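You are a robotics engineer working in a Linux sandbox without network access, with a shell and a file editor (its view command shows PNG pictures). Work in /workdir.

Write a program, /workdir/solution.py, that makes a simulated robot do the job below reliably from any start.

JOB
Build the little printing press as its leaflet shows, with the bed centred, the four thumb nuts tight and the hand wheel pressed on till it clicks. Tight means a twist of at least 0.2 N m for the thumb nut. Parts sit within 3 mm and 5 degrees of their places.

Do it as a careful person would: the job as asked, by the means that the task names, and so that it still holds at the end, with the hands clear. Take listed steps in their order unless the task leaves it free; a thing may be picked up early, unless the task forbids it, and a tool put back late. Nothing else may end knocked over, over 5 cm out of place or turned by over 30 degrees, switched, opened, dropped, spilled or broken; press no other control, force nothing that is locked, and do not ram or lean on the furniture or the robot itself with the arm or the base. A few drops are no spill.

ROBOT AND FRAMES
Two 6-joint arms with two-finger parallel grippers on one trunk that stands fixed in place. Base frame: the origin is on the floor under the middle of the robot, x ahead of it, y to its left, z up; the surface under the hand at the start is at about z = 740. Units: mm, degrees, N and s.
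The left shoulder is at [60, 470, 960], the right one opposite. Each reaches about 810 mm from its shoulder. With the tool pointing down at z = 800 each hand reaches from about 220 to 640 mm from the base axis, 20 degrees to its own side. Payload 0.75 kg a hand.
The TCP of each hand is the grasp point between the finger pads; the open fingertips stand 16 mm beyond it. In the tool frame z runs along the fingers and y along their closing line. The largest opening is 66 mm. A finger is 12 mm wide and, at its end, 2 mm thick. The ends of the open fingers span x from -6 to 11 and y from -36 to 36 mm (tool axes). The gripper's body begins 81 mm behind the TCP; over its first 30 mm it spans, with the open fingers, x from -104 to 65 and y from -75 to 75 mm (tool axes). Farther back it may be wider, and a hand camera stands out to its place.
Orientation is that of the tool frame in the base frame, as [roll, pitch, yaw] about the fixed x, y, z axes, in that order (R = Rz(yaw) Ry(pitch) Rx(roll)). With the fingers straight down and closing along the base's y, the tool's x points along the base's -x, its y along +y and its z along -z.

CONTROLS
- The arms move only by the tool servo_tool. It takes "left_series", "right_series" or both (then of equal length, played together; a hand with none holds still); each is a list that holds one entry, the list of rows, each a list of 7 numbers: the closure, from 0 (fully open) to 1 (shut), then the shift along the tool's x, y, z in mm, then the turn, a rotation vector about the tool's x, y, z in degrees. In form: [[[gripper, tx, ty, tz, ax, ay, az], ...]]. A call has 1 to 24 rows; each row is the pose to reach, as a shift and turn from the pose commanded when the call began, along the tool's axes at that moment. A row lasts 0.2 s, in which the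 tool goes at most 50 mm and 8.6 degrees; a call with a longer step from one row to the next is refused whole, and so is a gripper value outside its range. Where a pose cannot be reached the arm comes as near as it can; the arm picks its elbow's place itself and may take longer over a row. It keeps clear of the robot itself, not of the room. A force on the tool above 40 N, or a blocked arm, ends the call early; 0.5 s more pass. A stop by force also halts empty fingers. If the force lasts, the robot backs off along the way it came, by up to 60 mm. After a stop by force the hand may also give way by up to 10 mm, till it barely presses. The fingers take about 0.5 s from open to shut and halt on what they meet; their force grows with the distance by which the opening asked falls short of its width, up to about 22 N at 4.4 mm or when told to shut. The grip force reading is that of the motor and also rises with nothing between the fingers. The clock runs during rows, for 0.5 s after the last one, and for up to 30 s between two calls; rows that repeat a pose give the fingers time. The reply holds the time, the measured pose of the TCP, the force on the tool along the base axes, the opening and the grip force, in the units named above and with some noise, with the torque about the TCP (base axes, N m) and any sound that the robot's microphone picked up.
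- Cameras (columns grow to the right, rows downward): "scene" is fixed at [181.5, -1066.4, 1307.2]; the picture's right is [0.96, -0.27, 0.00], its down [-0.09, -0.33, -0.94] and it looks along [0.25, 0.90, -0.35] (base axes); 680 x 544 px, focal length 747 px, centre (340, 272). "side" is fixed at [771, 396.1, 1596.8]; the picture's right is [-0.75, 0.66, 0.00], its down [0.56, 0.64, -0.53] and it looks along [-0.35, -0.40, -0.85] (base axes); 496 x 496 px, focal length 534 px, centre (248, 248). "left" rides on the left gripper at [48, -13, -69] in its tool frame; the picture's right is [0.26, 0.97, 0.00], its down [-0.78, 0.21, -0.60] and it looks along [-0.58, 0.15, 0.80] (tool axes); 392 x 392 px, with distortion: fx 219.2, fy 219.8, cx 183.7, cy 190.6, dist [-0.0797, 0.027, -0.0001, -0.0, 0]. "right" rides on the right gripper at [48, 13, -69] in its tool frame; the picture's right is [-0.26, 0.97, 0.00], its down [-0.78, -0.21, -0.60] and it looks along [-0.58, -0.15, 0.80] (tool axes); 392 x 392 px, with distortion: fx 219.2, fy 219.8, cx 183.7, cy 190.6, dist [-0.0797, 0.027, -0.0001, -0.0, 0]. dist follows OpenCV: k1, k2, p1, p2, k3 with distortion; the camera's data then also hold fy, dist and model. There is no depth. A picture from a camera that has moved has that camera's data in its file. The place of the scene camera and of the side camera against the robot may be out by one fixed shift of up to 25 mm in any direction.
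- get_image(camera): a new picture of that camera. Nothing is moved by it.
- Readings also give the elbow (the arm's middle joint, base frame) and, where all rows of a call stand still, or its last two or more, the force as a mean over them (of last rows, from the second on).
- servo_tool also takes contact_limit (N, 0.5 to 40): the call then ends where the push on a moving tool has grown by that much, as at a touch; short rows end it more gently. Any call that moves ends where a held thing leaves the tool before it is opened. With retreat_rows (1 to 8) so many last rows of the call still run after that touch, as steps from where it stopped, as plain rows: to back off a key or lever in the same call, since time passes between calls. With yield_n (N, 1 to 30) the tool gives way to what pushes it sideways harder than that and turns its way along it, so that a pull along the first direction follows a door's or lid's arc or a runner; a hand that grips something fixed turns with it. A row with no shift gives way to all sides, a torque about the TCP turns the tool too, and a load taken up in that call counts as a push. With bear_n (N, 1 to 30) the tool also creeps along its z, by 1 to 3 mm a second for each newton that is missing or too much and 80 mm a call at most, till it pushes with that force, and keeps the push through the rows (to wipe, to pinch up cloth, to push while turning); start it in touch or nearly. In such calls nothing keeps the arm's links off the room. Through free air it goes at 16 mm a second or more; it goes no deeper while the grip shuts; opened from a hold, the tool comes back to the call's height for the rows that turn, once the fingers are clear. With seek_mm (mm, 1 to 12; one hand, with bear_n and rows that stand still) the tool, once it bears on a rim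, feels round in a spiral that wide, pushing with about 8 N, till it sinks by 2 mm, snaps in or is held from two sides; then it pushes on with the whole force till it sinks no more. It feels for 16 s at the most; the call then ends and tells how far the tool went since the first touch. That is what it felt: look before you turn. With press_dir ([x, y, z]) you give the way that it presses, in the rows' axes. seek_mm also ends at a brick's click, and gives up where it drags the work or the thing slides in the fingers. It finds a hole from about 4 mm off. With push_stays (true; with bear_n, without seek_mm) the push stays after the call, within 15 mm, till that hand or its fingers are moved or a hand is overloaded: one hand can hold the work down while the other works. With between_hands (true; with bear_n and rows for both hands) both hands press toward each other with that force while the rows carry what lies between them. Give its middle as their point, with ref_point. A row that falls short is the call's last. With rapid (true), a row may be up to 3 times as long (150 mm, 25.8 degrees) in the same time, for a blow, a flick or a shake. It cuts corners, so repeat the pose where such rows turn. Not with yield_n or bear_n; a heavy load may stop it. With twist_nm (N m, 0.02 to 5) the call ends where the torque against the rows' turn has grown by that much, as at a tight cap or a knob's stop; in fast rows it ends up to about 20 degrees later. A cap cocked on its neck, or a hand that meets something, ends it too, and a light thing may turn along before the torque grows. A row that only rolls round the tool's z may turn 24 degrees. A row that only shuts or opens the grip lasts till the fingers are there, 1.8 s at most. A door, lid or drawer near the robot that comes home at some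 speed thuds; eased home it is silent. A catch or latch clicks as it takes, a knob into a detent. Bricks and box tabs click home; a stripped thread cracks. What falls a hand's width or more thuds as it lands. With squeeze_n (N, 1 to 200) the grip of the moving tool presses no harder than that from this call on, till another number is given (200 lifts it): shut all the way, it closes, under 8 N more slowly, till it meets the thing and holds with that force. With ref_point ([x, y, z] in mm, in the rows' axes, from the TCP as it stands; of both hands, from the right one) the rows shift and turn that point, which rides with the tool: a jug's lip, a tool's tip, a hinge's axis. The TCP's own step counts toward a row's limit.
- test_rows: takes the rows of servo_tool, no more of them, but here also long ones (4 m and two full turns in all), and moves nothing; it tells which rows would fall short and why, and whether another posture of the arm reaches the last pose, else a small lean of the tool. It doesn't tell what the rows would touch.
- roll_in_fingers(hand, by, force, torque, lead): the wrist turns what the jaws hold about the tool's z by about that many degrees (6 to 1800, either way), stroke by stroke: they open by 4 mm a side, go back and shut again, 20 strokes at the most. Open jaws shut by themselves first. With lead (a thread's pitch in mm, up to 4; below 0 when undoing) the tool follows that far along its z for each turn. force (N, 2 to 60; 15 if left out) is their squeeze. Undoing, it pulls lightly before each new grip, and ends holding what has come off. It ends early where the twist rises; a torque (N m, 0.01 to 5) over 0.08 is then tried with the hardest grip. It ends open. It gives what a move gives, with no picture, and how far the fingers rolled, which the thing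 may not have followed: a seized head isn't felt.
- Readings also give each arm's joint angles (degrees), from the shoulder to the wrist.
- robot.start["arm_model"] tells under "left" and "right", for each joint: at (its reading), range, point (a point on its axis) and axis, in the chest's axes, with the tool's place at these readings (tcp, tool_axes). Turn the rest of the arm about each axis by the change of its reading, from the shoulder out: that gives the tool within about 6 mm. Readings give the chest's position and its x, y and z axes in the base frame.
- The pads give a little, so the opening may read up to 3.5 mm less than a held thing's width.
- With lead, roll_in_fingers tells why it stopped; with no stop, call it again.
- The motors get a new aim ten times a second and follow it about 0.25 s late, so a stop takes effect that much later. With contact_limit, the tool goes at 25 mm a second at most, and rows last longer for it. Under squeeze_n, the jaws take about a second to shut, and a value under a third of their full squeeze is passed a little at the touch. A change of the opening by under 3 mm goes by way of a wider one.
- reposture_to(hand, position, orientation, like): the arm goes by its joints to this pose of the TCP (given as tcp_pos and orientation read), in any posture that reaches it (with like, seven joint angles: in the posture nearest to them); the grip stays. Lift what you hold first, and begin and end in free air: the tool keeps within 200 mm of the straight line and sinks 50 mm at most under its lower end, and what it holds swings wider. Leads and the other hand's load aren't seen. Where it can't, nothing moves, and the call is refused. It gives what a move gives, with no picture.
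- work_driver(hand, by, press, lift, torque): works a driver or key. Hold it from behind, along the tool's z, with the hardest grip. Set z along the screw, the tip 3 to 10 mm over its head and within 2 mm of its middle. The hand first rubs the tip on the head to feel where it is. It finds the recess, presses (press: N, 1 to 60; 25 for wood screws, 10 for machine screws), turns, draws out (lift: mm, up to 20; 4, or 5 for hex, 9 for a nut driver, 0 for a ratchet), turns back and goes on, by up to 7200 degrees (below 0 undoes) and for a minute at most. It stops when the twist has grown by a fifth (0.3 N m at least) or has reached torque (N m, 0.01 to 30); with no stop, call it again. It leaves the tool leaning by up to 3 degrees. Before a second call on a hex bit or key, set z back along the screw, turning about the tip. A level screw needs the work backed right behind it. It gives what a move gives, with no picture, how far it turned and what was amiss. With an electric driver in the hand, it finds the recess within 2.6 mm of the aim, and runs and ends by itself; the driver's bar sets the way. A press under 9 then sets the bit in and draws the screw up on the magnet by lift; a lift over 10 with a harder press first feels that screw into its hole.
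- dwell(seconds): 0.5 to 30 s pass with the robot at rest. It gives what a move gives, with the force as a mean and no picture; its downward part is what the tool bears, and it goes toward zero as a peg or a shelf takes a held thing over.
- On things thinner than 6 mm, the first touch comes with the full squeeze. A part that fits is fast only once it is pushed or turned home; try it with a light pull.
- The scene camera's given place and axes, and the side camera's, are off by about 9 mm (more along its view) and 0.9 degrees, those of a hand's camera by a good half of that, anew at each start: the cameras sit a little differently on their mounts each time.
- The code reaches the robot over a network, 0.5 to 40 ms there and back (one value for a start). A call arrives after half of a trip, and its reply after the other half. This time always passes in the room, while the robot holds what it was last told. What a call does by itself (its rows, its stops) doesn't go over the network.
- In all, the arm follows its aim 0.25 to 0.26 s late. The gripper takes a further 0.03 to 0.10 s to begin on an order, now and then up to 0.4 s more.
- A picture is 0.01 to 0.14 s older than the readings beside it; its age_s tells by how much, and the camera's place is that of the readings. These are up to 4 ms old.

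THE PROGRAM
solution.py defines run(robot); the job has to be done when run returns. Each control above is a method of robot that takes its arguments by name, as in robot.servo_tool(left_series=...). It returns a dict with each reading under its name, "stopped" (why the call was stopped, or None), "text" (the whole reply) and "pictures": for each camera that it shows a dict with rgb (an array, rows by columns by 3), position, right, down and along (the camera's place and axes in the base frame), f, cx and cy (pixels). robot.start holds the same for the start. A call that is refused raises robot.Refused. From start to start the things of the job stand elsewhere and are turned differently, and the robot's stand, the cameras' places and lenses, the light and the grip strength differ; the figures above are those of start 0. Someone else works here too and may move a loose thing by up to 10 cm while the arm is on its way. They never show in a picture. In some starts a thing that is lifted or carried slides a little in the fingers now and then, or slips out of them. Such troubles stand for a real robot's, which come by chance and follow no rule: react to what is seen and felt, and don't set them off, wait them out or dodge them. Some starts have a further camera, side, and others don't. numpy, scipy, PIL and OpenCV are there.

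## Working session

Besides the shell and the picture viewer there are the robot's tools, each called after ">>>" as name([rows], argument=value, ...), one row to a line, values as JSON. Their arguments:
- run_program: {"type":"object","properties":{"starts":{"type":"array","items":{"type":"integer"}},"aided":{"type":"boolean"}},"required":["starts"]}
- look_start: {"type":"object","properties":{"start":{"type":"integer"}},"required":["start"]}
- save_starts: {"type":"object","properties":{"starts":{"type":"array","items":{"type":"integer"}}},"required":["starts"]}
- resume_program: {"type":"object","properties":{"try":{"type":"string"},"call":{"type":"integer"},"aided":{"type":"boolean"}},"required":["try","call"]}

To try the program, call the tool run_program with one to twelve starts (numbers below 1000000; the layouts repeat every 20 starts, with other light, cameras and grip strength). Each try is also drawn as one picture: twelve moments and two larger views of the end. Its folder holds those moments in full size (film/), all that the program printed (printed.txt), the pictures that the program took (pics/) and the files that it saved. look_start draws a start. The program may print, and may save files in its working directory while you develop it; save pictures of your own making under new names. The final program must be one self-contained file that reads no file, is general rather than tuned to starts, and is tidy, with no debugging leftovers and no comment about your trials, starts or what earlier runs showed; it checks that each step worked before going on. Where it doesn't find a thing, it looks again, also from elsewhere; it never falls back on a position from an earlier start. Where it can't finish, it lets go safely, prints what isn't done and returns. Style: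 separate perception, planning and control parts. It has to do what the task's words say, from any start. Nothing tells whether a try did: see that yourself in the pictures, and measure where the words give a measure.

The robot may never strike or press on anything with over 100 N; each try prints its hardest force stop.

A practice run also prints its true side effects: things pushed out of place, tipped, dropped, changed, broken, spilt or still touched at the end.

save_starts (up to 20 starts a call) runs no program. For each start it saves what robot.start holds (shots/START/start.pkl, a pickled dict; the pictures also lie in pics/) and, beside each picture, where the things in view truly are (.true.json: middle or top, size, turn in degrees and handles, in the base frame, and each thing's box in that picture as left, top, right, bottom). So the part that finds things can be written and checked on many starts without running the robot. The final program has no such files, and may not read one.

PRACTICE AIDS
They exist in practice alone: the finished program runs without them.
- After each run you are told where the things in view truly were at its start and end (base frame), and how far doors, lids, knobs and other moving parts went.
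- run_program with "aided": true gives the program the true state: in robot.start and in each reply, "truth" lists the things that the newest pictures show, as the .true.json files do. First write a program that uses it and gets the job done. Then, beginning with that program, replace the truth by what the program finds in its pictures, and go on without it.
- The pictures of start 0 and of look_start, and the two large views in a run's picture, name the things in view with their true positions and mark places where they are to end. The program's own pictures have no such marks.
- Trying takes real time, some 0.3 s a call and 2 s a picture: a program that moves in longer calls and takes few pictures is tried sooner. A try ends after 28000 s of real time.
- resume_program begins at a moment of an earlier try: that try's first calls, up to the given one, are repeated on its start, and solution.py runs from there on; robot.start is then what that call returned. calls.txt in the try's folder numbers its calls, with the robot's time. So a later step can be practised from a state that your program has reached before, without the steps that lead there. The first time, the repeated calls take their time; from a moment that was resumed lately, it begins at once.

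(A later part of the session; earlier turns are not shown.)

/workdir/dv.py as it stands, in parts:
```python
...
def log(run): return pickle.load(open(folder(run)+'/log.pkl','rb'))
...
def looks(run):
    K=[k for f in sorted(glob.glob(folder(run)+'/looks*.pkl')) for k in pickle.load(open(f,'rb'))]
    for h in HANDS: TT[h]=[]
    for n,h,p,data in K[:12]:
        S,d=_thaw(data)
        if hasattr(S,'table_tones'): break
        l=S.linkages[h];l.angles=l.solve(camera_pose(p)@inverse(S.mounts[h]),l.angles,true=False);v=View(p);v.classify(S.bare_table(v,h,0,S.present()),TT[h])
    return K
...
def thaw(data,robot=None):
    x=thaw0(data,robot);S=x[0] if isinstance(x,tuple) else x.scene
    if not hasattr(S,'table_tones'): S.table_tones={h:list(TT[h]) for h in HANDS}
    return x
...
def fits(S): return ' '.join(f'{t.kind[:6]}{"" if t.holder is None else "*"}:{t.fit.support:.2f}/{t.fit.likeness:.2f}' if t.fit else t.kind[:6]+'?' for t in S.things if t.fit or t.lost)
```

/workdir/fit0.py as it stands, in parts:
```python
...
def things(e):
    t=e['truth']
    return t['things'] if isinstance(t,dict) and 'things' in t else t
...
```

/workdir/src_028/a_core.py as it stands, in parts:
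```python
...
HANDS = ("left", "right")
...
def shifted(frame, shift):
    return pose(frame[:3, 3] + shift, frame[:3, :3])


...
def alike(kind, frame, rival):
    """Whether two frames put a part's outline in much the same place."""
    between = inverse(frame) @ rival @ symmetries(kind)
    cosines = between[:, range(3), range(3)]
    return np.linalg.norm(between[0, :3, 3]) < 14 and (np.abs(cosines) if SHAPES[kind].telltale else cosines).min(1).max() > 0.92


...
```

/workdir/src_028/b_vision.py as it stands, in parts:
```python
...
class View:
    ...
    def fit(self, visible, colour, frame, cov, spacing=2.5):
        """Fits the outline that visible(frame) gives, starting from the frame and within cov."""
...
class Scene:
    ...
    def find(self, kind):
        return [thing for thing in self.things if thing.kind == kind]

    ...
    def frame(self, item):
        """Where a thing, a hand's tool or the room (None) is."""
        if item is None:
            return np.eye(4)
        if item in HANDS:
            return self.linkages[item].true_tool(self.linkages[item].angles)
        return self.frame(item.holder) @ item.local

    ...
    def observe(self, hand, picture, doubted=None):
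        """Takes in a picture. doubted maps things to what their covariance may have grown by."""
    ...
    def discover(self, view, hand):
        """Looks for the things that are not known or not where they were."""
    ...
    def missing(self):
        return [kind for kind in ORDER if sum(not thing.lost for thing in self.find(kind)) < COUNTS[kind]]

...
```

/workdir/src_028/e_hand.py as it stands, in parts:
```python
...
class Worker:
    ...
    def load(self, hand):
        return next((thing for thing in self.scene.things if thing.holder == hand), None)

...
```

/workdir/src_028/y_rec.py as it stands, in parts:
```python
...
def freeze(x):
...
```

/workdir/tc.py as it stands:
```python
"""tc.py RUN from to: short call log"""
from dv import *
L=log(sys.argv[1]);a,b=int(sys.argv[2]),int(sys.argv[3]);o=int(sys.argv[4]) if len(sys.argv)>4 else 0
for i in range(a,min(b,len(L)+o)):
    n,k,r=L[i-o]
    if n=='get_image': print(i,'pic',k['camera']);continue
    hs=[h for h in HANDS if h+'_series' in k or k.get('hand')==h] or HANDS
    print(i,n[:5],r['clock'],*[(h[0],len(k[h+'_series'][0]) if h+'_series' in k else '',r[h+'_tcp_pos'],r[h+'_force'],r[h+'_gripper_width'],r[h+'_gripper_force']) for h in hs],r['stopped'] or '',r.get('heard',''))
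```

View /workdir/runs/028_start119/film.png

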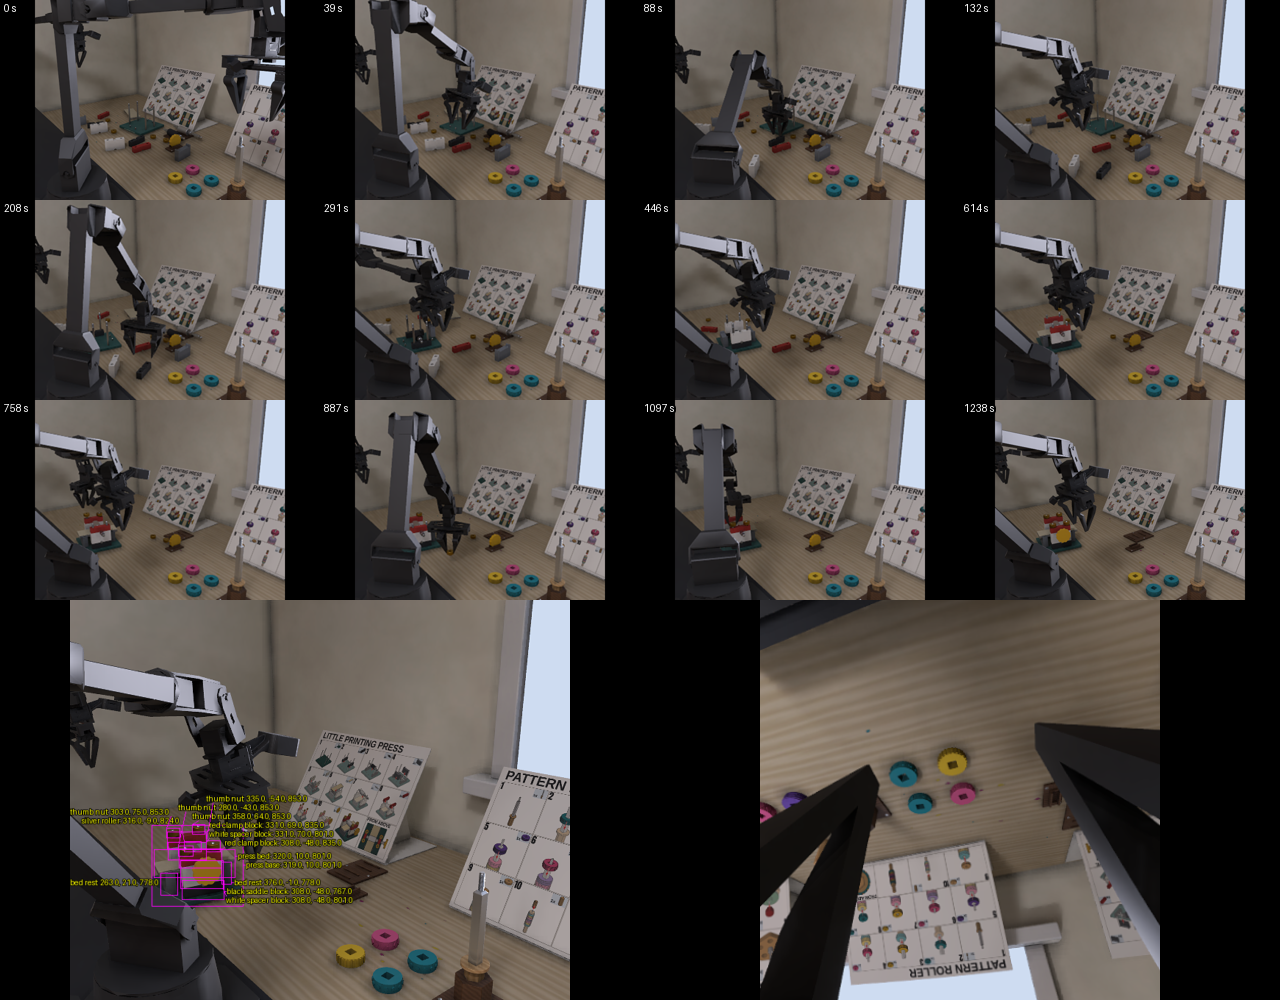

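```bash
cd /workdir && python3 tc.py 028_start119 352 366 | cut -c1-260; python3 - <<'E'
import pickle
L=pickle.load(open('runs/028_start119/log.pkl','rb'))
print(L[360][2]['text'][:600])
E
grep -n 'silver' runs/028_start119/notes.txt | head; echo; grep -n -B2 -A40 'pick left rest\|pick right rest' runs/028_start122/notes.txt | grep -v slide | cut -c1-170 | head -60
```

```text
352 pic left
353 servo 482.6 ('l', 13, [227.5, 375.1, 981.5], [4.6, -2.9, 3.8], 61.7, 0.1)  
354 servo 487.2 ('r', 20, [648.1, -161.1, 814.5], [-17.3, -8.7, 4.3], 66.1, 0.1)  
355 pic right
356 servo 488.7 ('r', 3, [660.5, -162.0, 794.8], [-18.9, -9.1, 4.5], 41.7, 0.0)  
357 pic right
358 servo 489.8 ('r', 1, [663.1, -160.7, 796.3], [-15.7, -8.1, 3.7], 41.7, 0.1)  
359 servo 491.3 ('r', 5, [675.2, -159.5, 775.1], [-26.6, -12.7, 7.7], 42.5, 1.6)  
360 servo 492.1 ('r', 1, [672.2, -159.3, 772.9], [-2.8, -0.9, 4.0], 33.7, 33.6) stopped in row 1 (right hand): the force on the tool passed its limit at 40 N (the readings are from after the stop); the commanded pose is now the measured one 
361 servo 497.7 ('r', 1, [671.7, -159.6, 773.4], [6.7, 2.4, 2.5], 32.8, 32.6)  
362 servo 499.1 ('r', 4, [668.7, -161.3, 800.3], [29.8, 13.8, -8.2], 30.8, 33.2)  
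363 pic right
364 servo 503.2 ('r', 16, [319.6, 0.4, 915.0], [10.2, 17.8, -4.9], 30.8, 33.3)  
365 pic right
clock: 492.1
left_tcp_pos: [227.1, 375.8, 980.9]
left_orientation: [-177.1, 10.0, -176.6]
left_force: [-1.1, 0.3, -1.4]
left_mean force: [3.04, -2.84, 1.65]
left_moment: [-0.07, -0.14, 0.01]
left_gripper_width: 61.7
left_gripper_force: 0.1
left_joint angles: [33.2, -37.9, 0.0, 138.6, -3.8, 69.5, 37.3]
left_elbow: [-56.3, 543.7, 1233.0]
right_tcp_pos: [672.2, -159.3, 772.9]
right_orientation: [-151.0, 16.5, -83.9]
right_force: [-2.8, -0.9, 4.0]
right_mean force: [-29.86, -13.84, 8.44]
right_moment: [0.15, -0.01, -0.06]
right_gripper_width: 33.7
right_gripper_force: 33.6
right_joint angles: [25.
95:pick right silver roller [ 685.5 -145.5  760.7] tilt 35 32 32.8 497.7
96:peck silver roller [0. 0.] [ 0.4 -0.3  8.3  0.   0.  -0.2]
100:seated silver roller [-0.5  0.3  0.2 -0.  -0.1 -0.1] [89.2 39.2 75.8] 515.7
101:== 8 silver roller call 378 clock 515.7 real 700

48-seated black roller [-0.3  0.7 -0.7 -0.  -0.1  0.2] [97.2 63.3 96.1] 348.3
49-== 2 black roller call 249 clock 348.3 real 461
50:pick left rest [362.  352.4 762.8] tilt 0 20 19.0 360.3
51-peck rest [0. 0.] [-0.6  0.4 13.5 -0.1 -0.4 -0.1]
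54-peck rest [0. 0.] [-0.4  0.3 10.6  0.3 -0.8  0.3]
57-peck rest [1.3 0. ] [ 1.7 -1.  14.9  0.2 -1.1 -0.1]
60-peck rest [0.4 1.2] [-0.7  0.8 14.   0.4 -0.6  0. ]
63-peck rest [-1.1  0.8] [-1.5  0.2 14.2  0.2 -0.5  0. ]
66-peck rest [-1.1 -0.8] [-1.5 -0.8 13.2  0.1 -0.4 -0.1]
69-peck rest [ 0.4 -1.2] [ 0.4 -0.8 11.3 -0.4 -0.4  0. ]
72-peck rest [2.6 0. ] [ 2.7  0.4 12.9  0.4 -0.3 -0. ]
75-peck rest [2.  1.7] [ 0.2  0.8 10.5 -0.2  0.5  0.4]
78-peck rest [0.5 2.6] [ 1.2  1.5 12.2  0.  -0.8  0.1]
81-peck rest [-1.3  2.3] [-1.7  2.2 14.1 -0.1 -0.2 -0. ]
84-peck rest [-2.4  0.9] [-2.5  0.3 13.8 -0.1 -0.2  0.1]
87-peck rest [-2.4 -0.9] [-2.   0.2 15.4  1.  -0.4 -0. ]
90-peck rest [-1.3 -2.3] [-1.5 -2.3 10.4  0.2 -0.1  0.3]
--
99-TROUBLE the rest does not go in 483.0 
100:pick left rest [395.5 249.6 762.9] tilt 0 20 19.0 511.5
101-peck rest [0. 0.] [ 0.2  0.3 13.4 -0.1 -0.9  0. ]
106-seated rest [-0.2 -0.   0.3  0.  -0.2 -0. ] [ 98.4  78.6 100. ] 534.2
107-== 3 rest call 438 clock 534.2 real 713
108:pick right rest [ 507.4 -278.3  762.8] tilt 0 20 18.9 550.6
109-peck rest [0. 0.] [ 0.1 -0.4 11.6  0.7 -0.  -0.3]
112-peck rest [0. 0.] [ 0.4  0.7 11.5  0.6 -0.1 -0.1]
117-seated rest [-0.4  0.2  0.2  0.1  0.  -0.1] [100.   72.4 100. ] 580.7
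118-== 4 rest call 479 clock 580.7 real 776
119-pick left spacer [275.9 235.3 762.7] tilt 0 20 19.6 592.4
120-peck spacer [-0.1 -0.3] [ 0.2  0.1 87.2  0.5  0.4 -0.1]
123-peck spacer [-0.1 -0.3] [-0.2 -0.4 86.3  0.4  0.5  0.3]
132-seated spacer [ 0.2 -0.6  0.2 -0.2  0.2 -0. ] [100.   77.   67.4] 624.2
133-== 5 spacer call 517 clock 624.2 real 846
134-pick right spacer [ 440.3 -160.1  762.3] tilt 0 20 19.5 637.2
135-peck spacer [-0.2  0. ] [-0.7  0.6 85.3 -0.5  0.1 -0.1]
138-peck spacer [-0.2  0. ] [ 0.  -0.1 87.9 -0.1  0.1  0.1]
147-seated spacer [-0.3  0.2  0.2 -0.1 -0.2 -0.2] [100.   66.   61.2] 664.5
148-== 6 spacer call 552 clock 664.5 real 914
```

```bash
cd /workdir && cat dv.py tm.py; ls runs/028_start122 | head -40; du -sh runs; df -h /workdir | tail -1
```

```text
import sys,pickle,json,glob,time
import numpy as np
exec(open('/workdir/lib.py').read()+open('/workdir/src/y_rec.py').read().split('_observe =')[0],globals())
import mont
np.set_printoptions(suppress=True,linewidth=220,precision=1)
KIND={'press base':'base','black saddle block':'saddle','white spacer block':'spacer','red clamp block':'clamp','bed rest':'rest','press bed':'bed','thumb nut':'nut','black roller':'black roller','silver roller':'silver roller'}
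def truths(T):
    out=[]
    for t in T:
        k=KIND.get(t['name'])
        if not k: continue
        c=np.array(t['centre'],float);yaw=t['yaw']+(90 if k=='rest' else 0)
        if k=='base': c[2]-=61
        elif abs(c[2]-740-STANDING[k])<1.1: c[2]=740+STANDING[k]
        if k=='silver roller': c+=rot(Z*yaw)@[0,-20.5,0]
        out.append((k,pose(c,rot(Z*yaw))))
    return out
def draw(S,view,hand,fx=2,plain=False):
    im=cv2.resize(np.ascontiguousarray(mont.up(view.rgb)[::-1,::-1]),None,fx=fx,fy=fx,interpolation=cv2.INTER_CUBIC)
    def dots(P,col):
        if not plain:
            for p in view.pixels(P): cv2.circle(im,tuple((((p+.5)*fx-.5)*8).astype(int)),7 if fx>1.4 else 4,col,-1,16,3)
    P=apply(inverse(S.mount(hand)),finger_outline(S.linkages[hand].width)[:,:3]);dots(P[view.shows(P)],(255,255,0))
    for t in S.things:
        seen=inverse(S.camera(hand))@S.frame(t);rows,_=S.visibility(view,t.shape,S.screens(hand,S.present(t)))(seen)
        dots(apply(seen,rows[:,:3]),(0,0,255) if t.lost else (0,255,0) if t.fit else (255,0,255))
    return np.ascontiguousarray(im[::-1,::-1])
def compare(S,T,show=True):
    TT=truths(T);A=[];B=[];nm=[];Yw=[]
    for t in S.things:
        c=[M for k,M in TT if k==t.kind]
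        if c:
            F=S.frame(t);M=min(c,key=lambda M:np.linalg.norm(M[:3,3]-F[:3,3]));A.append(F[:3,3]);B.append(M[:3,3]);nm.append(t.kind+'?'*int(t.lost));Yw.append(0 if t.kind=='nut' else wrapped(heading(F[:3,0])-heading(M[:3,0]),180))
    A,B=np.array(A),np.array(B);d=A-B;m=np.median(d,0)
    ok=np.linalg.norm(d-m,axis=1)<15;Rr=Rotation.align_vectors(A[ok]-A[ok].mean(0),B[ok]-B[ok].mean(0))[0];e=A-A[ok].mean(0)-Rr.apply(B-B[ok].mean(0));ya=Rr.as_rotvec(degrees=True)[2]
    miss=[k for k in COUNTS for i in range(COUNTS[k]-len(S.find(k)))]
    if show: print('shift',m.round(1),'rms %.1f'%np.sqrt(np.median((e**2).sum(1))),'bad',[(n,x.round(1).tolist(),round(float(y-ya),1)) for n,x,y in zip(nm,e,Yw) if np.linalg.norm(x)>2.5 or abs(y-ya)>2.5 or '?' in n],'missing',miss)
def folder(run): return sorted(glob.glob('/workdir/runs/'+run+('' if run.endswith('/') else '*')))[0]
def log(run): return pickle.load(open(folder(run)+'/log.pkl','rb'))
def state(run,n): return thaw(open(folder(run)+f'/state{n}.pkl','rb').read())
TT={h:[] for h in HANDS}
def looks(run):
    K=[k for f in sorted(glob.glob(folder(run)+'/looks*.pkl')) for k in pickle.load(open(f,'rb'))]
    for h in HANDS: TT[h]=[]
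    for n,h,p,data in K[:12]:
        S,d=_thaw(data)
        if hasattr(S,'table_tones'): break
        l=S.linkages[h];l.angles=l.solve(camera_pose(p)@inverse(S.mounts[h]),l.angles,true=False);v=View(p);v.classify(S.bare_table(v,h,0,S.present()),TT[h])
    return K
thaw0=thaw
def thaw(data,robot=None):
    x=thaw0(data,robot);S=x[0] if isinstance(x,tuple) else x.scene
    if not hasattr(S,'table_tones'): S.table_tones={h:list(TT[h]) for h in HANDS}
    return x
def replay(entry):
    n,h,p,data=entry;S,d=thaw(data);S.sought=S.sought or os.environ.get("SEEK");v=S.observe(h,p,d);return S,v,h
def fits(S): return ' '.join(f'{t.kind[:6]}{"" if t.holder is None else "*"}:{t.fit.support:.2f}/{t.fit.likeness:.2f}' if t.fit else t.kind[:6]+'?' for t in S.things if t.fit or t.lost)
"""tm.py "start:index ..." cols fx [plain]: looks from several runs"""
from dv import *
ims=[];lab=[];cur=None
for x in sys.argv[1].split():
    s,i=x.split(':')
    if s!=cur: K=looks('*_start'+s+'/' if s.isdigit() else s);cur=s
    S,v,h=replay(K[int(i)]);ims.append(draw(S,v,h,float(sys.argv[3]),len(sys.argv)>4));lab.append(x[-9:]);print(x,fits(S))
mont.mont(ims,int(sys.argv[2]),labels=lab)
calls.txt
film
film.png
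log.pkl
looks0000.pkl
looks0045.pkl
looks0090.pkl
looks0135.pkl
looks0180.pkl
looks0225.pkl
notes.txt
pics
printed.txt
solution.py
state1084.pkl
state1180.pkl
state1208.pkl
state146.pkl
state177.pkl
state222.pkl
state249.pkl
state26.pkl
state438.pkl
state479.pkl
state517.pkl
state552.pkl
state620.pkl
state648.pkl
state745.pkl
state777.pkl
state904.pkl
state996.pkl
3.5G	runs
/dev/vda        252G  5.1G   77G   7% /
```

```bash
cd /workdir && sed -n 50,106p runs/028_start122/notes.txt | cut -c1-120 | awk 'NR<20 || NR>48'; cat ix.py; python3 - <<'E'
from dv import *
K=looks('028_start122')
print([(i,k[0],k[1][0]) for i,k in enumerate(K) if 245<k[0]<440])
E
```

```text
pick left rest [362.  352.4 762.8] tilt 0 20 19.0 360.3
peck rest [0. 0.] [-0.6  0.4 13.5 -0.1 -0.4 -0.1]
   slide 8.5 None [-0.9  0.   8.9 -0.1 -0.1 -0.1] [-13.8, 20.8, 5.7]
   slide 4.4 0.4 [-0.8  0.1  8.9 -0.   0.  -0.1] [-9.8, 15.0, 9.1]
peck rest [0. 0.] [-0.4  0.3 10.6  0.3 -0.8  0.3]
   slide 8.5 None [-0.6  0.1  9.1  0.1  0.  -0.1] [-13.5, 18.5, 2.3]
   slide 4.6 0.6 [-0.3  0.4  9.   0.1  0.  -0.3] [-9.3, 13.9, 8.7]
peck rest [1.3 0. ] [ 1.7 -1.  14.9  0.2 -1.1 -0.1]
   slide 8.5 None [ 2.9  0.4 12.1  0.6 -0.3 -0.1] [-11.7, 18.8, 0.6]
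   slide 7.6 3.5 [ 2.8  2.1 10.1  0.4 -0.4 -0.2] [-12.0, 18.3, 1.4]
peck rest [0.4 1.2] [-0.7  0.8 14.   0.4 -0.6  0. ]
   slide 8.5 None [ 1.6  2.5 14.   0.5 -0.6 -0.1] [-11.5, 18.3, 0.0]
   slide 9.5 3.5 [ 3.2  3.  12.3  0.7 -0.3 -0.3] [-4.4, 5.6, 2.5]
peck rest [-1.1  0.8] [-1.5  0.2 14.2  0.2 -0.5  0. ]
   slide 8.5 None [-1.   2.4 11.7  0.3 -0.1 -0.4] [-12.7, 18.1, 1.0]
   slide 7.2 3.2 [-0.2  2.3 10.1  0.3 -0.2 -0.3] [-11.2, 15.9, 4.9]
peck rest [-1.1 -0.8] [-1.5 -0.8 13.2  0.1 -0.4 -0.1]
   slide 8.5 None [-1.1  0.  11.5  0.2  0.1 -0.1] [-12.6, 18.3, 0.3]
   slide 7.0 3.0 [ 0.5  0.2 10.   0.4 -0.2 -0. ] [-2.2, 3.0, 5.7]
   slide 5.3 1.3 [ 4.8  1.1  9.6  0.4 -0.7  0.4] [5.3, -7.6, 10.1]
TROUBLE the rest does not go in 483.0 
pick left rest [395.5 249.6 762.9] tilt 0 20 19.0 511.5
peck rest [0. 0.] [ 0.2  0.3 13.4 -0.1 -0.9  0. ]
   slide 8.5 None [-1.9 -0.6  8.4 -0.2  0.   0. ] [-4.3, 7.0, 2.1]
   slide 3.9 -0.1 [-1.3 -0.3  5.6 -0.1  0.2 -0.1] [-11.1, 15.2, 2.4]
   slide 1.1 1.6 [-1.7 -1.2  0.5 -0.   0.2 -0. ] [1.8, -3.0, 5.7]
   slide -3.5 1.0 [-1.8 -1.   0.2 -0.1  0.  -0.1] [6.2, -9.2, 10.5]
seated rest [-0.2 -0.   0.3  0.  -0.2 -0. ] [ 98.4  78.6 100. ] 534.2
"""ix.py START t0 t1: looks between two clock times"""
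from dv import *
s=sys.argv[1];s='*_start'+s+'/' if s.isdigit() else s
K=looks(s);L=log(s);c=np.maximum.accumulate([r.get('clock',0) or 0 for n,k,r in L])
print(' '.join(f'{i}{k[1][0]}@{c[k[0]]:.0f}' for i,k in enumerate(K) if float(sys.argv[2])<=c[k[0]]<=float(sys.argv[3])))
[(66, 249, 'r'), (67, 252, 'l'), (68, 254, 'l'), (69, 259, 'l'), (70, 261, 'l'), (71, 263, 'l'), (72, 269, 'l'), (73, 278, 'l'), (74, 287, 'l'), (75, 296, 'l'), (76, 305, 'l'), (77, 312, 'l'), (78, 321, 'l'), (79, 330, 'l'), (80, 339, 'l'), (81, 348, 'l'), (82, 356, 'l'), (83, 365, 'l'), (84, 374, 'l'), (85, 383, 'l'), (86, 390, 'l'), (87, 399, 'l'), (88, 404, 'l'), (89, 409, 'l'), (90, 413, 'l'), (91, 415, 'l'), (92, 417, 'l'), (93, 421, 'l'), (94, 424, 'l'), (95, 426, 'l'), (96, 438, 'l')]
```

```bash
cd /workdir && sed -n 68,98p runs/028_start122/notes.txt | grep -A0 'slide' | awk 'NR%2==1' | cut -c1-100; python3 tm.py "122:71 122:73 122:95 122:96" 2 1.6
```

```text
   slide 7.0 3.0 [ 0.5  0.2 10.   0.4 -0.2 -0. ] [-2.2, 3.0, 5.7]
   slide 8.5 None [ 0.3 -0.6 10.3 -0.1 -0.1 -0.1] [-10.9, 16.9, 5.3]
--
   slide 6.2 2.2 [ 3.6  0.3 10.3  0.2 -0.2 -0.1] [-7.7, 11.1, 6.5]
   slide 8.5 None [ 1.4  2.  10.1 -0.3  0.1  0.3] [-11.4, 15.7, 6.9]
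--
   slide 8.5 3.5 [ 1.8  4.2 12.   0.5 -0.6  0.2] [-3.7, 4.4, 2.9]
   slide 8.5 None [-1.7  2.2 10.1  0.1  0.1 -0. ] [-6.4, 10.2, 6.7]
--
   slide 5.7 1.7 [-1.7  2.7 10.   0.4 -0.4  0. ] [-13.0, 16.5, 9.8]
   slide 8.5 None [-2.6 -2.   9.7  0.3 -0.2  0. ] [-12.4, 16.2, 1.3]
--
   slide 5.4 1.4 [-1.6 -1.4  8.9  0.4  0.1 -0.1] [-4.1, 7.0, 5.1]
   slide 8.5 None [ 0.3 -1.1 10.1  0.6  0.1 -0.2] [-13.1, 18.0, 0.8]
--
   slide 5.3 1.3 [ 4.8  1.1  9.6  0.4 -0.7  0.4] [5.3, -7.6, 10.1]
122:71 base:1.00/0.85 saddle*:1.00/0.37 clamp:1.00/0.85 rest*:1.00/0.53 black *:0.96/0.71
122:73 base:1.00/0.84 saddle*:0.93/0.41 clamp:1.00/0.84 rest*:1.00/0.51 black *:0.95/0.72
122:95 base:1.00/0.85 saddle*:1.00/0.35 clamp:1.00/0.85 rest*:1.00/0.51 black *:0.97/0.71
122:96 base:1.00/0.85 saddle*:0.98/0.43 saddle*:0.90/0.66 clamp:1.00/0.83 rest*:0.98/0.79 black *:0.95/0.76
```

View /workdir/v/a.png

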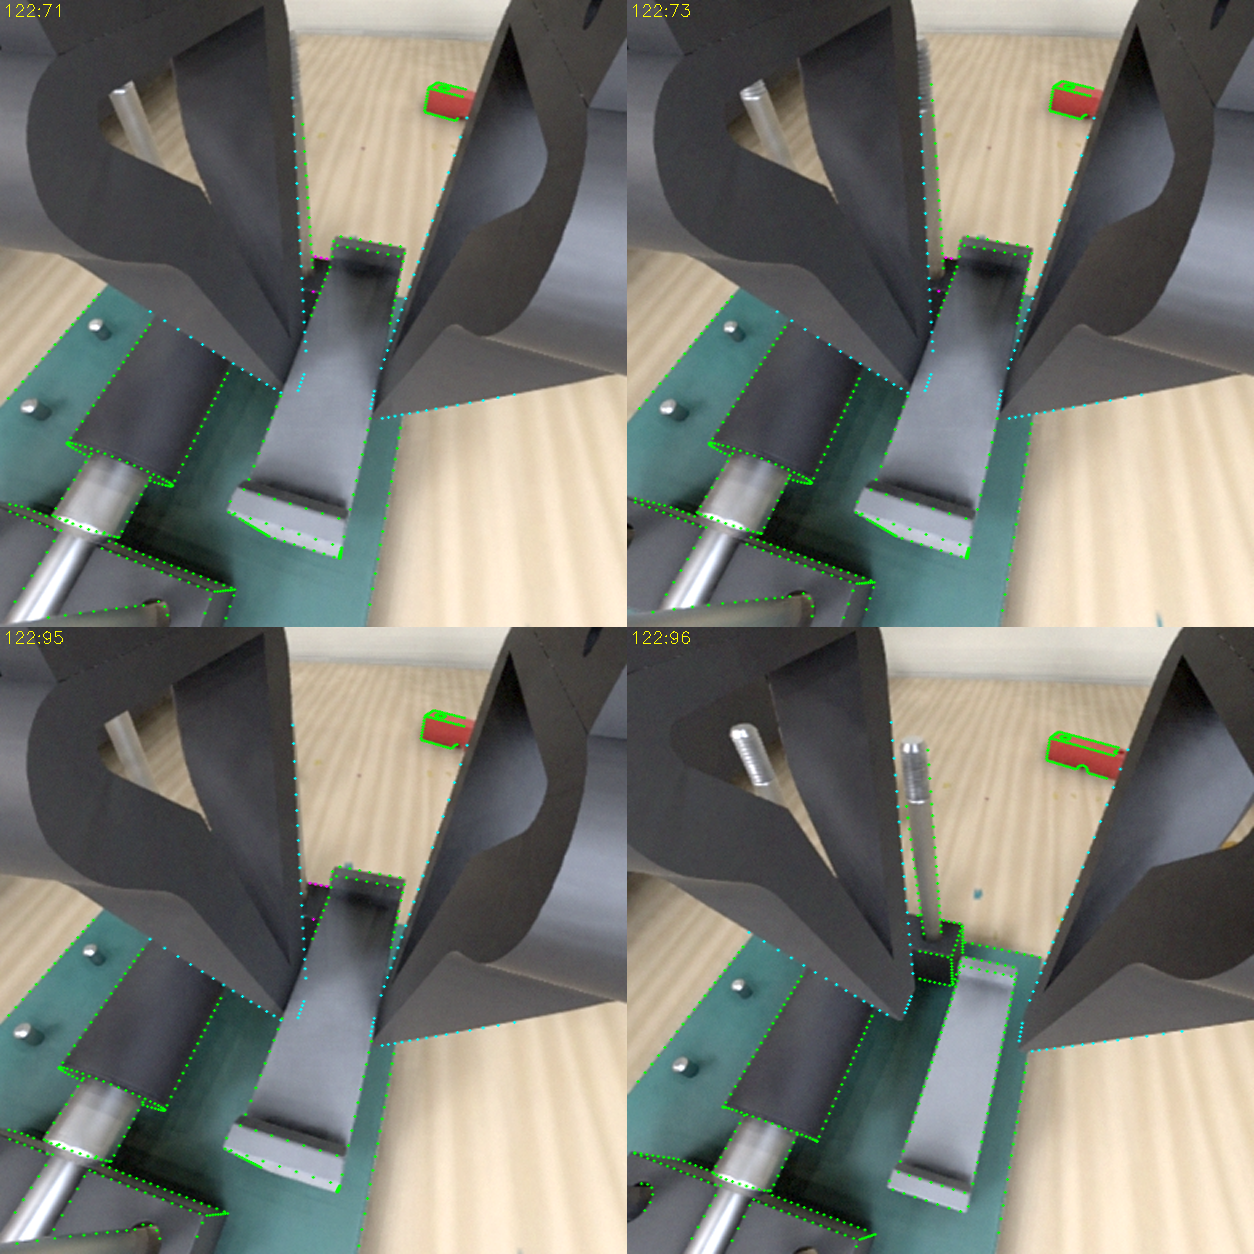

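```bash
cd /workdir && cat te.py tcl.py; cat > z5.py <<'E'
from dv import *
K=looks('027_start105')
for i in range(14,22):
    n,h,p,data=K[i];S,d=thaw(data)
    for t in S.find('saddle'):
        pass
    v=S.observe(h,p,d)
    print(i,n,h,S.sought,S.missing(),fits(S),[(x.kind,x.frame[:3,3].round(),round(x.score,2)) for x in S.hints])
E
timeout 300 python3 z5.py; python3 tm.py "105:15 105:16 105:17 105:18" 2 1.3
```

```text
"""te.py RUN "indices" [kind]: redoes the looks (with the nearest thing of a kind lost), and reports what is adopted"""
from dv import *
K=looks(sys.argv[1]);ims=[];lab=[]
for i in eval(sys.argv[2]):
    n,h,p,data=K[i];S,d=thaw(data);S.hints=[]
    if len(sys.argv)>3: min([t for t in S.find(sys.argv[3]) if t.holder is None],key=lambda t:np.linalg.norm(S.frame(t)[:3,3]-S.frame(h)[:3,3])).lost=True
    lost=[t for t in S.things if t.lost];t0=time.time()
    fit0=View.fit;tried=[]
    def fit(self,vis,col,*a):
        f=fit0(self,vis,col,*a)
        if f and sys._getframe(1).f_code.co_name=='examine': F=S.camera(h)@f.frame;tried.append((F[:3,3].round().tolist(),F[2,:3].round(1).tolist(),np.array(f[3:])[[0,1,2,4]].round(2).tolist()))
        return f
    View.fit=fit;v=S.observe(h,p,d);View.fit=fit0
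    print(i,h,lost,'->',[(t,S.frame(t)[:3,3].round(),S.frame(t)[2,:3].round(2)) for t in lost if not t.lost],'hints',[(round(float(s),2),k,q.round()) for s,k,q in S.hints],round(time.time()-t0,1))
    for x in sorted(tried,key=lambda x:-x[2][3])[:4]: print('     ',*x)
    ims.append(draw(S,v,h,1.3));lab.append(i)
mont.mont(ims,3,labels=lab)
"""tcl.py "start:index ...": picture, table mask and colour classes"""
from dv import *
ims=[];lab=[]
COL={'table':(200,170,120),'shade':(120,100,70),'cream':(255,240,170),'white':(255,255,255),'grey':(120,140,220),'black':(0,0,0),'brown':(110,50,20),'green':(0,140,90),'red':(220,0,0),'yellow':(255,200,0)}
for x in sys.argv[1].split():
    s,i=x.split(':');K=looks('023_start'+s if len(s)==2 else s);n,h,p,data=K[int(i)];S,d=thaw(data)
    c0=View.classify;m=[]
    def cl(self,t,*a): m.append(t);return c0(self,t,*a)
    View.classify=cl;v=S.observe(h,p,d);View.classify=c0
    print(x,fits(S))
    im=sum(v.colours[k,0][...,None]*np.array(c,float) for k,c in COL.items())
    mk=cv2.resize(m[0].astype(np.uint8),(392,392),interpolation=0);im[(mk>0)&(np.indices((392,392)).sum(0)%6==0)]=(255,0,255)
    ims+=[draw(S,v,h,1.3),np.ascontiguousarray(cv2.resize(im.clip(0,255).astype(np.uint8)[::-1,::-1,::-1],None,fx=1.3,fy=1.3))];lab+=[x,'']
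mont.mont(ims,4,labels=lab)
14 35 left None [] saddle*:1.00/0.54 spacer:0.91/0.26 []
15 41 left saddle ['saddle'] base:0.87/0.72 nut:0.90/0.87 saddle? clamp:0.99/0.75 nut:0.59/0.63 nut:0.75/0.52 saddle:0.82/0.22 []
16 43 left saddle ['saddle'] base:0.88/0.81 nut:0.95/0.87 rest:0.96/0.73 saddle? nut:0.92/0.88 clamp:1.00/0.80 spacer:0.95/0.50 bed:0.97/0.58 [('saddle', array([332., 124., 758.]), np.float64(1.26))]
105:15 base:0.87/0.72 nut:0.90/0.87 saddle? clamp:0.99/0.75 nut:0.59/0.63 nut:0.75/0.52 saddle:0.82/0.22
105:16 base:0.88/0.81 nut:0.95/0.87 rest:0.96/0.73 saddle? nut:0.92/0.88 clamp:1.00/0.80 spacer:0.95/0.50 bed:0.97/0.58Traceback (most recent call last):
  File "/workdir/z5.py", line 4, in <module>
    n,h,p,data=K[i];S,d=thaw(data)
               ~^^^
IndexError: list index out of range
Traceback (most recent call last):
  File "/workdir/tm.py", line 7, in <module>
    S,v,h=replay(K[int(i)]);ims.append(draw(S,v,h,float(sys.argv[3]),len(sys.argv)>4));lab.append(x[-9:]);print(x,fits(S))
                 ~^^^^^^^^
IndexError: list index out of range
```

View /workdir/v/a.png

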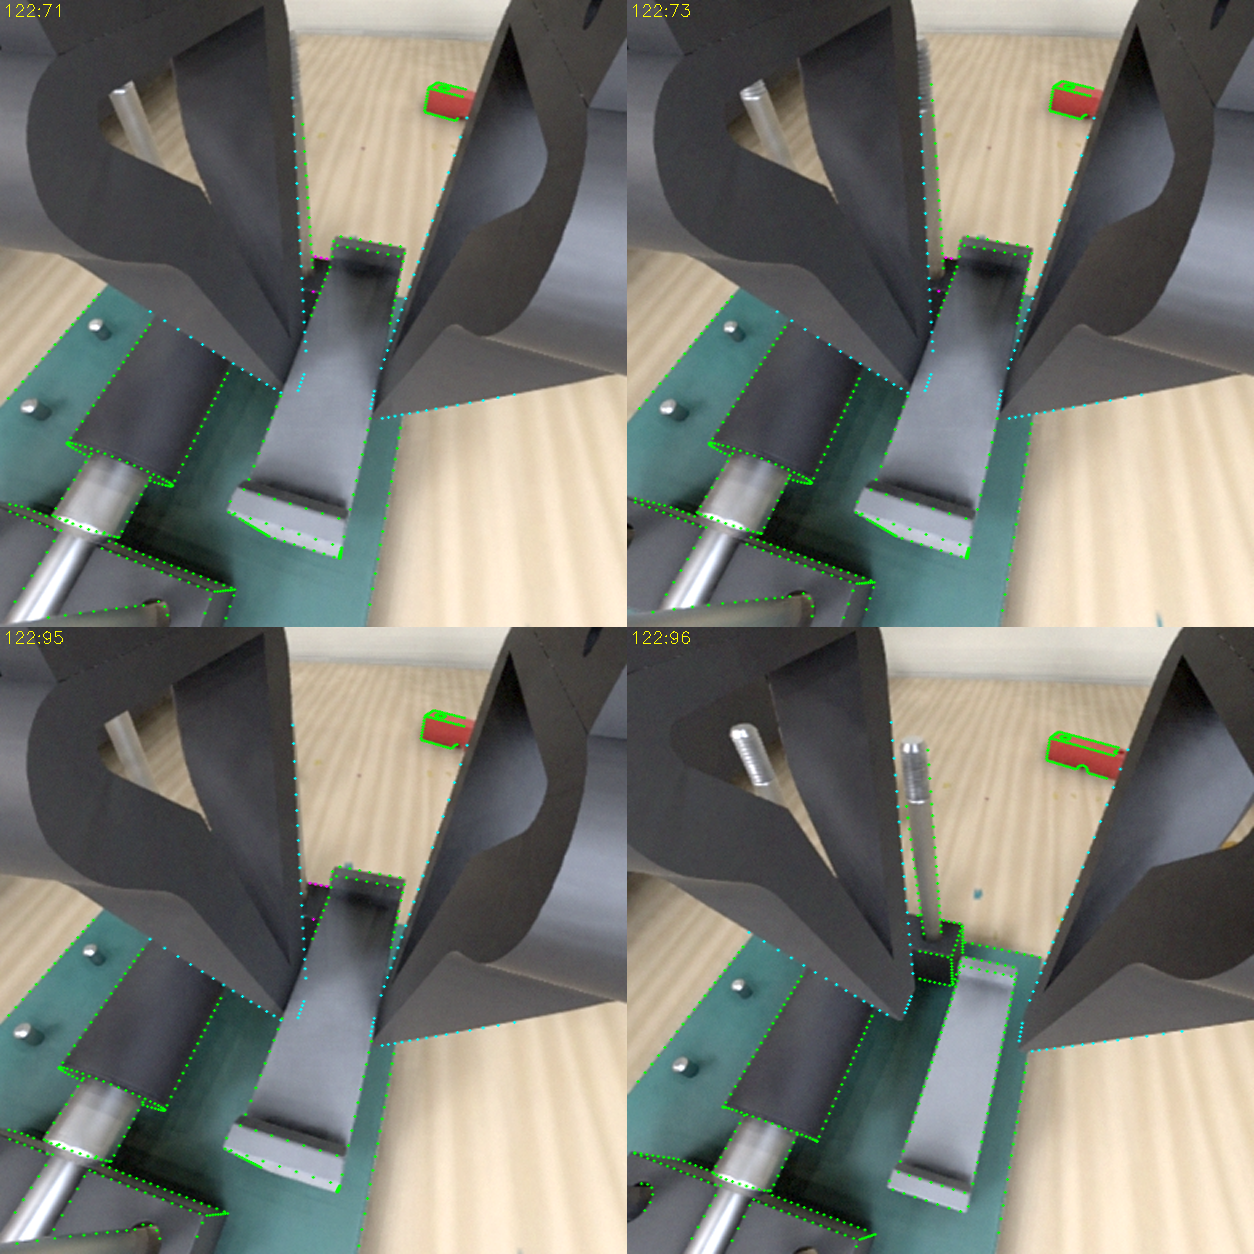

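```bash
cd /workdir && python3 tcl.py "027_start105:15 027_start105:16"
```

```text
027_start105:15 base:0.87/0.72 nut:0.90/0.87 saddle? clamp:0.99/0.75 nut:0.59/0.63 nut:0.75/0.52 saddle:0.82/0.22
027_start105:16 base:0.88/0.81 nut:0.95/0.87 rest:0.96/0.73 saddle? nut:0.92/0.88 clamp:1.00/0.80 spacer:0.95/0.50 bed:0.97/0.58
```

View /workdir/v/a.png

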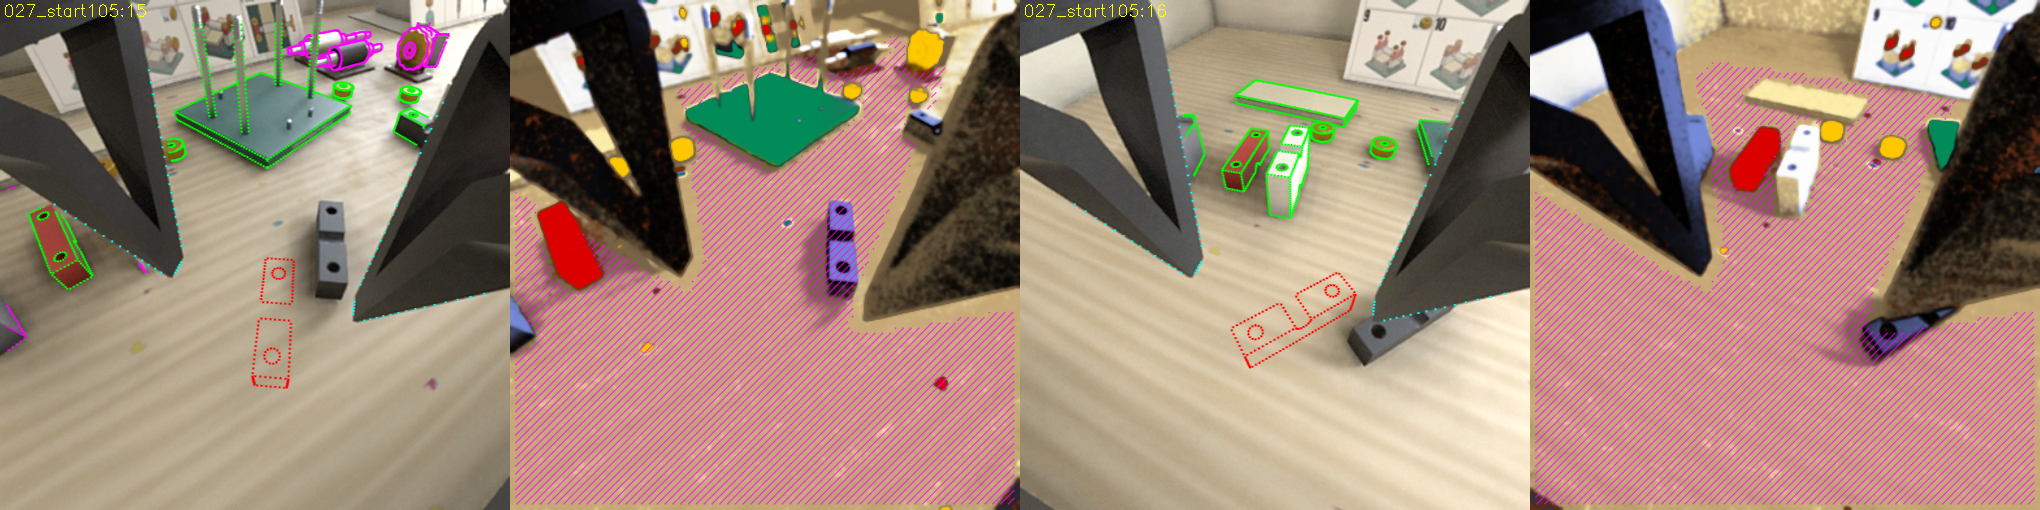

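```bash
cd /workdir && cat > rc.py <<'E'
"""rc.py "starts" "kinds" out: single-view recall of the stray detector"""
from dv import *
out=[]
for s in eval(sys.argv[1]):
    K=looks(f'*_start{s}/');rng=np.random.default_rng(s);count=collections.Counter()
    for i in list(range(1,12))+list(rng.permutation(np.arange(12,min(len(K),120)))[:25]):
        n,h,p,data=K[i];S,d=thaw(data)
        if any(t.holder in HANDS for t in S.things) or S.linkages[h].width<60: continue
        v=S.observe(h,p,d);base=freeze((S,{}))
        for j,t in enumerate(S.things):
            dist=np.linalg.norm(t.fit.frame[:3,3]) if t.fit else 999
            if t.kind in sys.argv[2].split(',') and t.holder is None and t.fit and t.fit.share>0.8 and 150<dist<300 and count[t.kind]<5:
                count[t.kind]+=1
                T,_=thaw(base);u=T.things[j];F=u.local.copy();u.lost=True;u.fit=None;u.local=shifted(F,(0,900,0));T.hints=[];T.sought=None
                T.missing=lambda k=u.kind:[k]
                t0=time.time();T.discover(v,h)
                good=[x for x in T.hints if alike(u.kind,x.frame,F)];bad=[x for x in T.hints if not alike(u.kind,x.frame,F)]
                out.append((u.kind,s,int(i),j,bool(good),any(x.clear for x in good),len(bad),sum(x.clear for x in bad),time.time()-t0))
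pickle.dump(out,open(sys.argv[3],'wb'))
E
cat > rcs.py <<'E'
import pickle,sys,numpy as np
R=[r for f in sys.argv[1:] for r in pickle.load(open(f,'rb'))]
for k in sorted({r[0] for r in R}):
    A=[r for r in R if r[0]==k];print(k,len(A),'hint/clear/bad/badclear/time',np.round(np.mean([r[4:] for r in A],0),2),'none:',[f'{r[1]}:{r[2]}' for r in A if not r[4]][:12],'badclear:',[f'{r[1]}:{r[2]}' for r in A if r[7]][:8])
E
K="saddle,rest,spacer,clamp,nut,bed,black roller,silver roller,wheel"
(OMP_NUM_THREADS=1 timeout 560 python3 rc.py "range(114,120)" "$K" v/r0a.pkl & OMP_NUM_THREADS=1 timeout 560 python3 rc.py "range(120,126)" "$K" v/r0b.pkl; wait); python3 rcs.py v/r0a.pkl v/r0b.pkl
```

```text
bed 20 hint/clear/bad/badclear/time [1.  1.  0.  0.  0.1] none: [] badclear: []
black roller 14 hint/clear/bad/badclear/time [0.86 0.86 0.   0.   0.11] none: ['119:22', '123:8'] badclear: []
clamp 43 hint/clear/bad/badclear/time [0.95 0.95 0.05 0.05 0.42] none: ['118:5', '122:4'] badclear: ['118:5', '122:4']
nut 60 hint/clear/bad/badclear/time [1.   1.   0.05 0.02 0.15] none: [] badclear: ['119:7']
rest 41 hint/clear/bad/badclear/time [1.   1.   0.02 0.02 0.55] none: [] badclear: ['122:5']
saddle 25 hint/clear/bad/badclear/time [1.   1.   0.04 0.04 0.85] none: [] badclear: ['121:6']
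silver roller 16 hint/clear/bad/badclear/time [0.75 0.75 0.5  0.25 0.47] none: ['115:8', '117:8', '121:53', '123:8'] badclear: ['115:8', '117:8', '121:53', '123:8']
spacer 31 hint/clear/bad/badclear/time [1.   1.   0.39 0.13 0.61] none: [] badclear: ['121:6', '122:7', '125:6']
wheel 31 hint/clear/bad/badclear/time [1.   1.   0.03 0.   0.22] none: [] badclear: []
```

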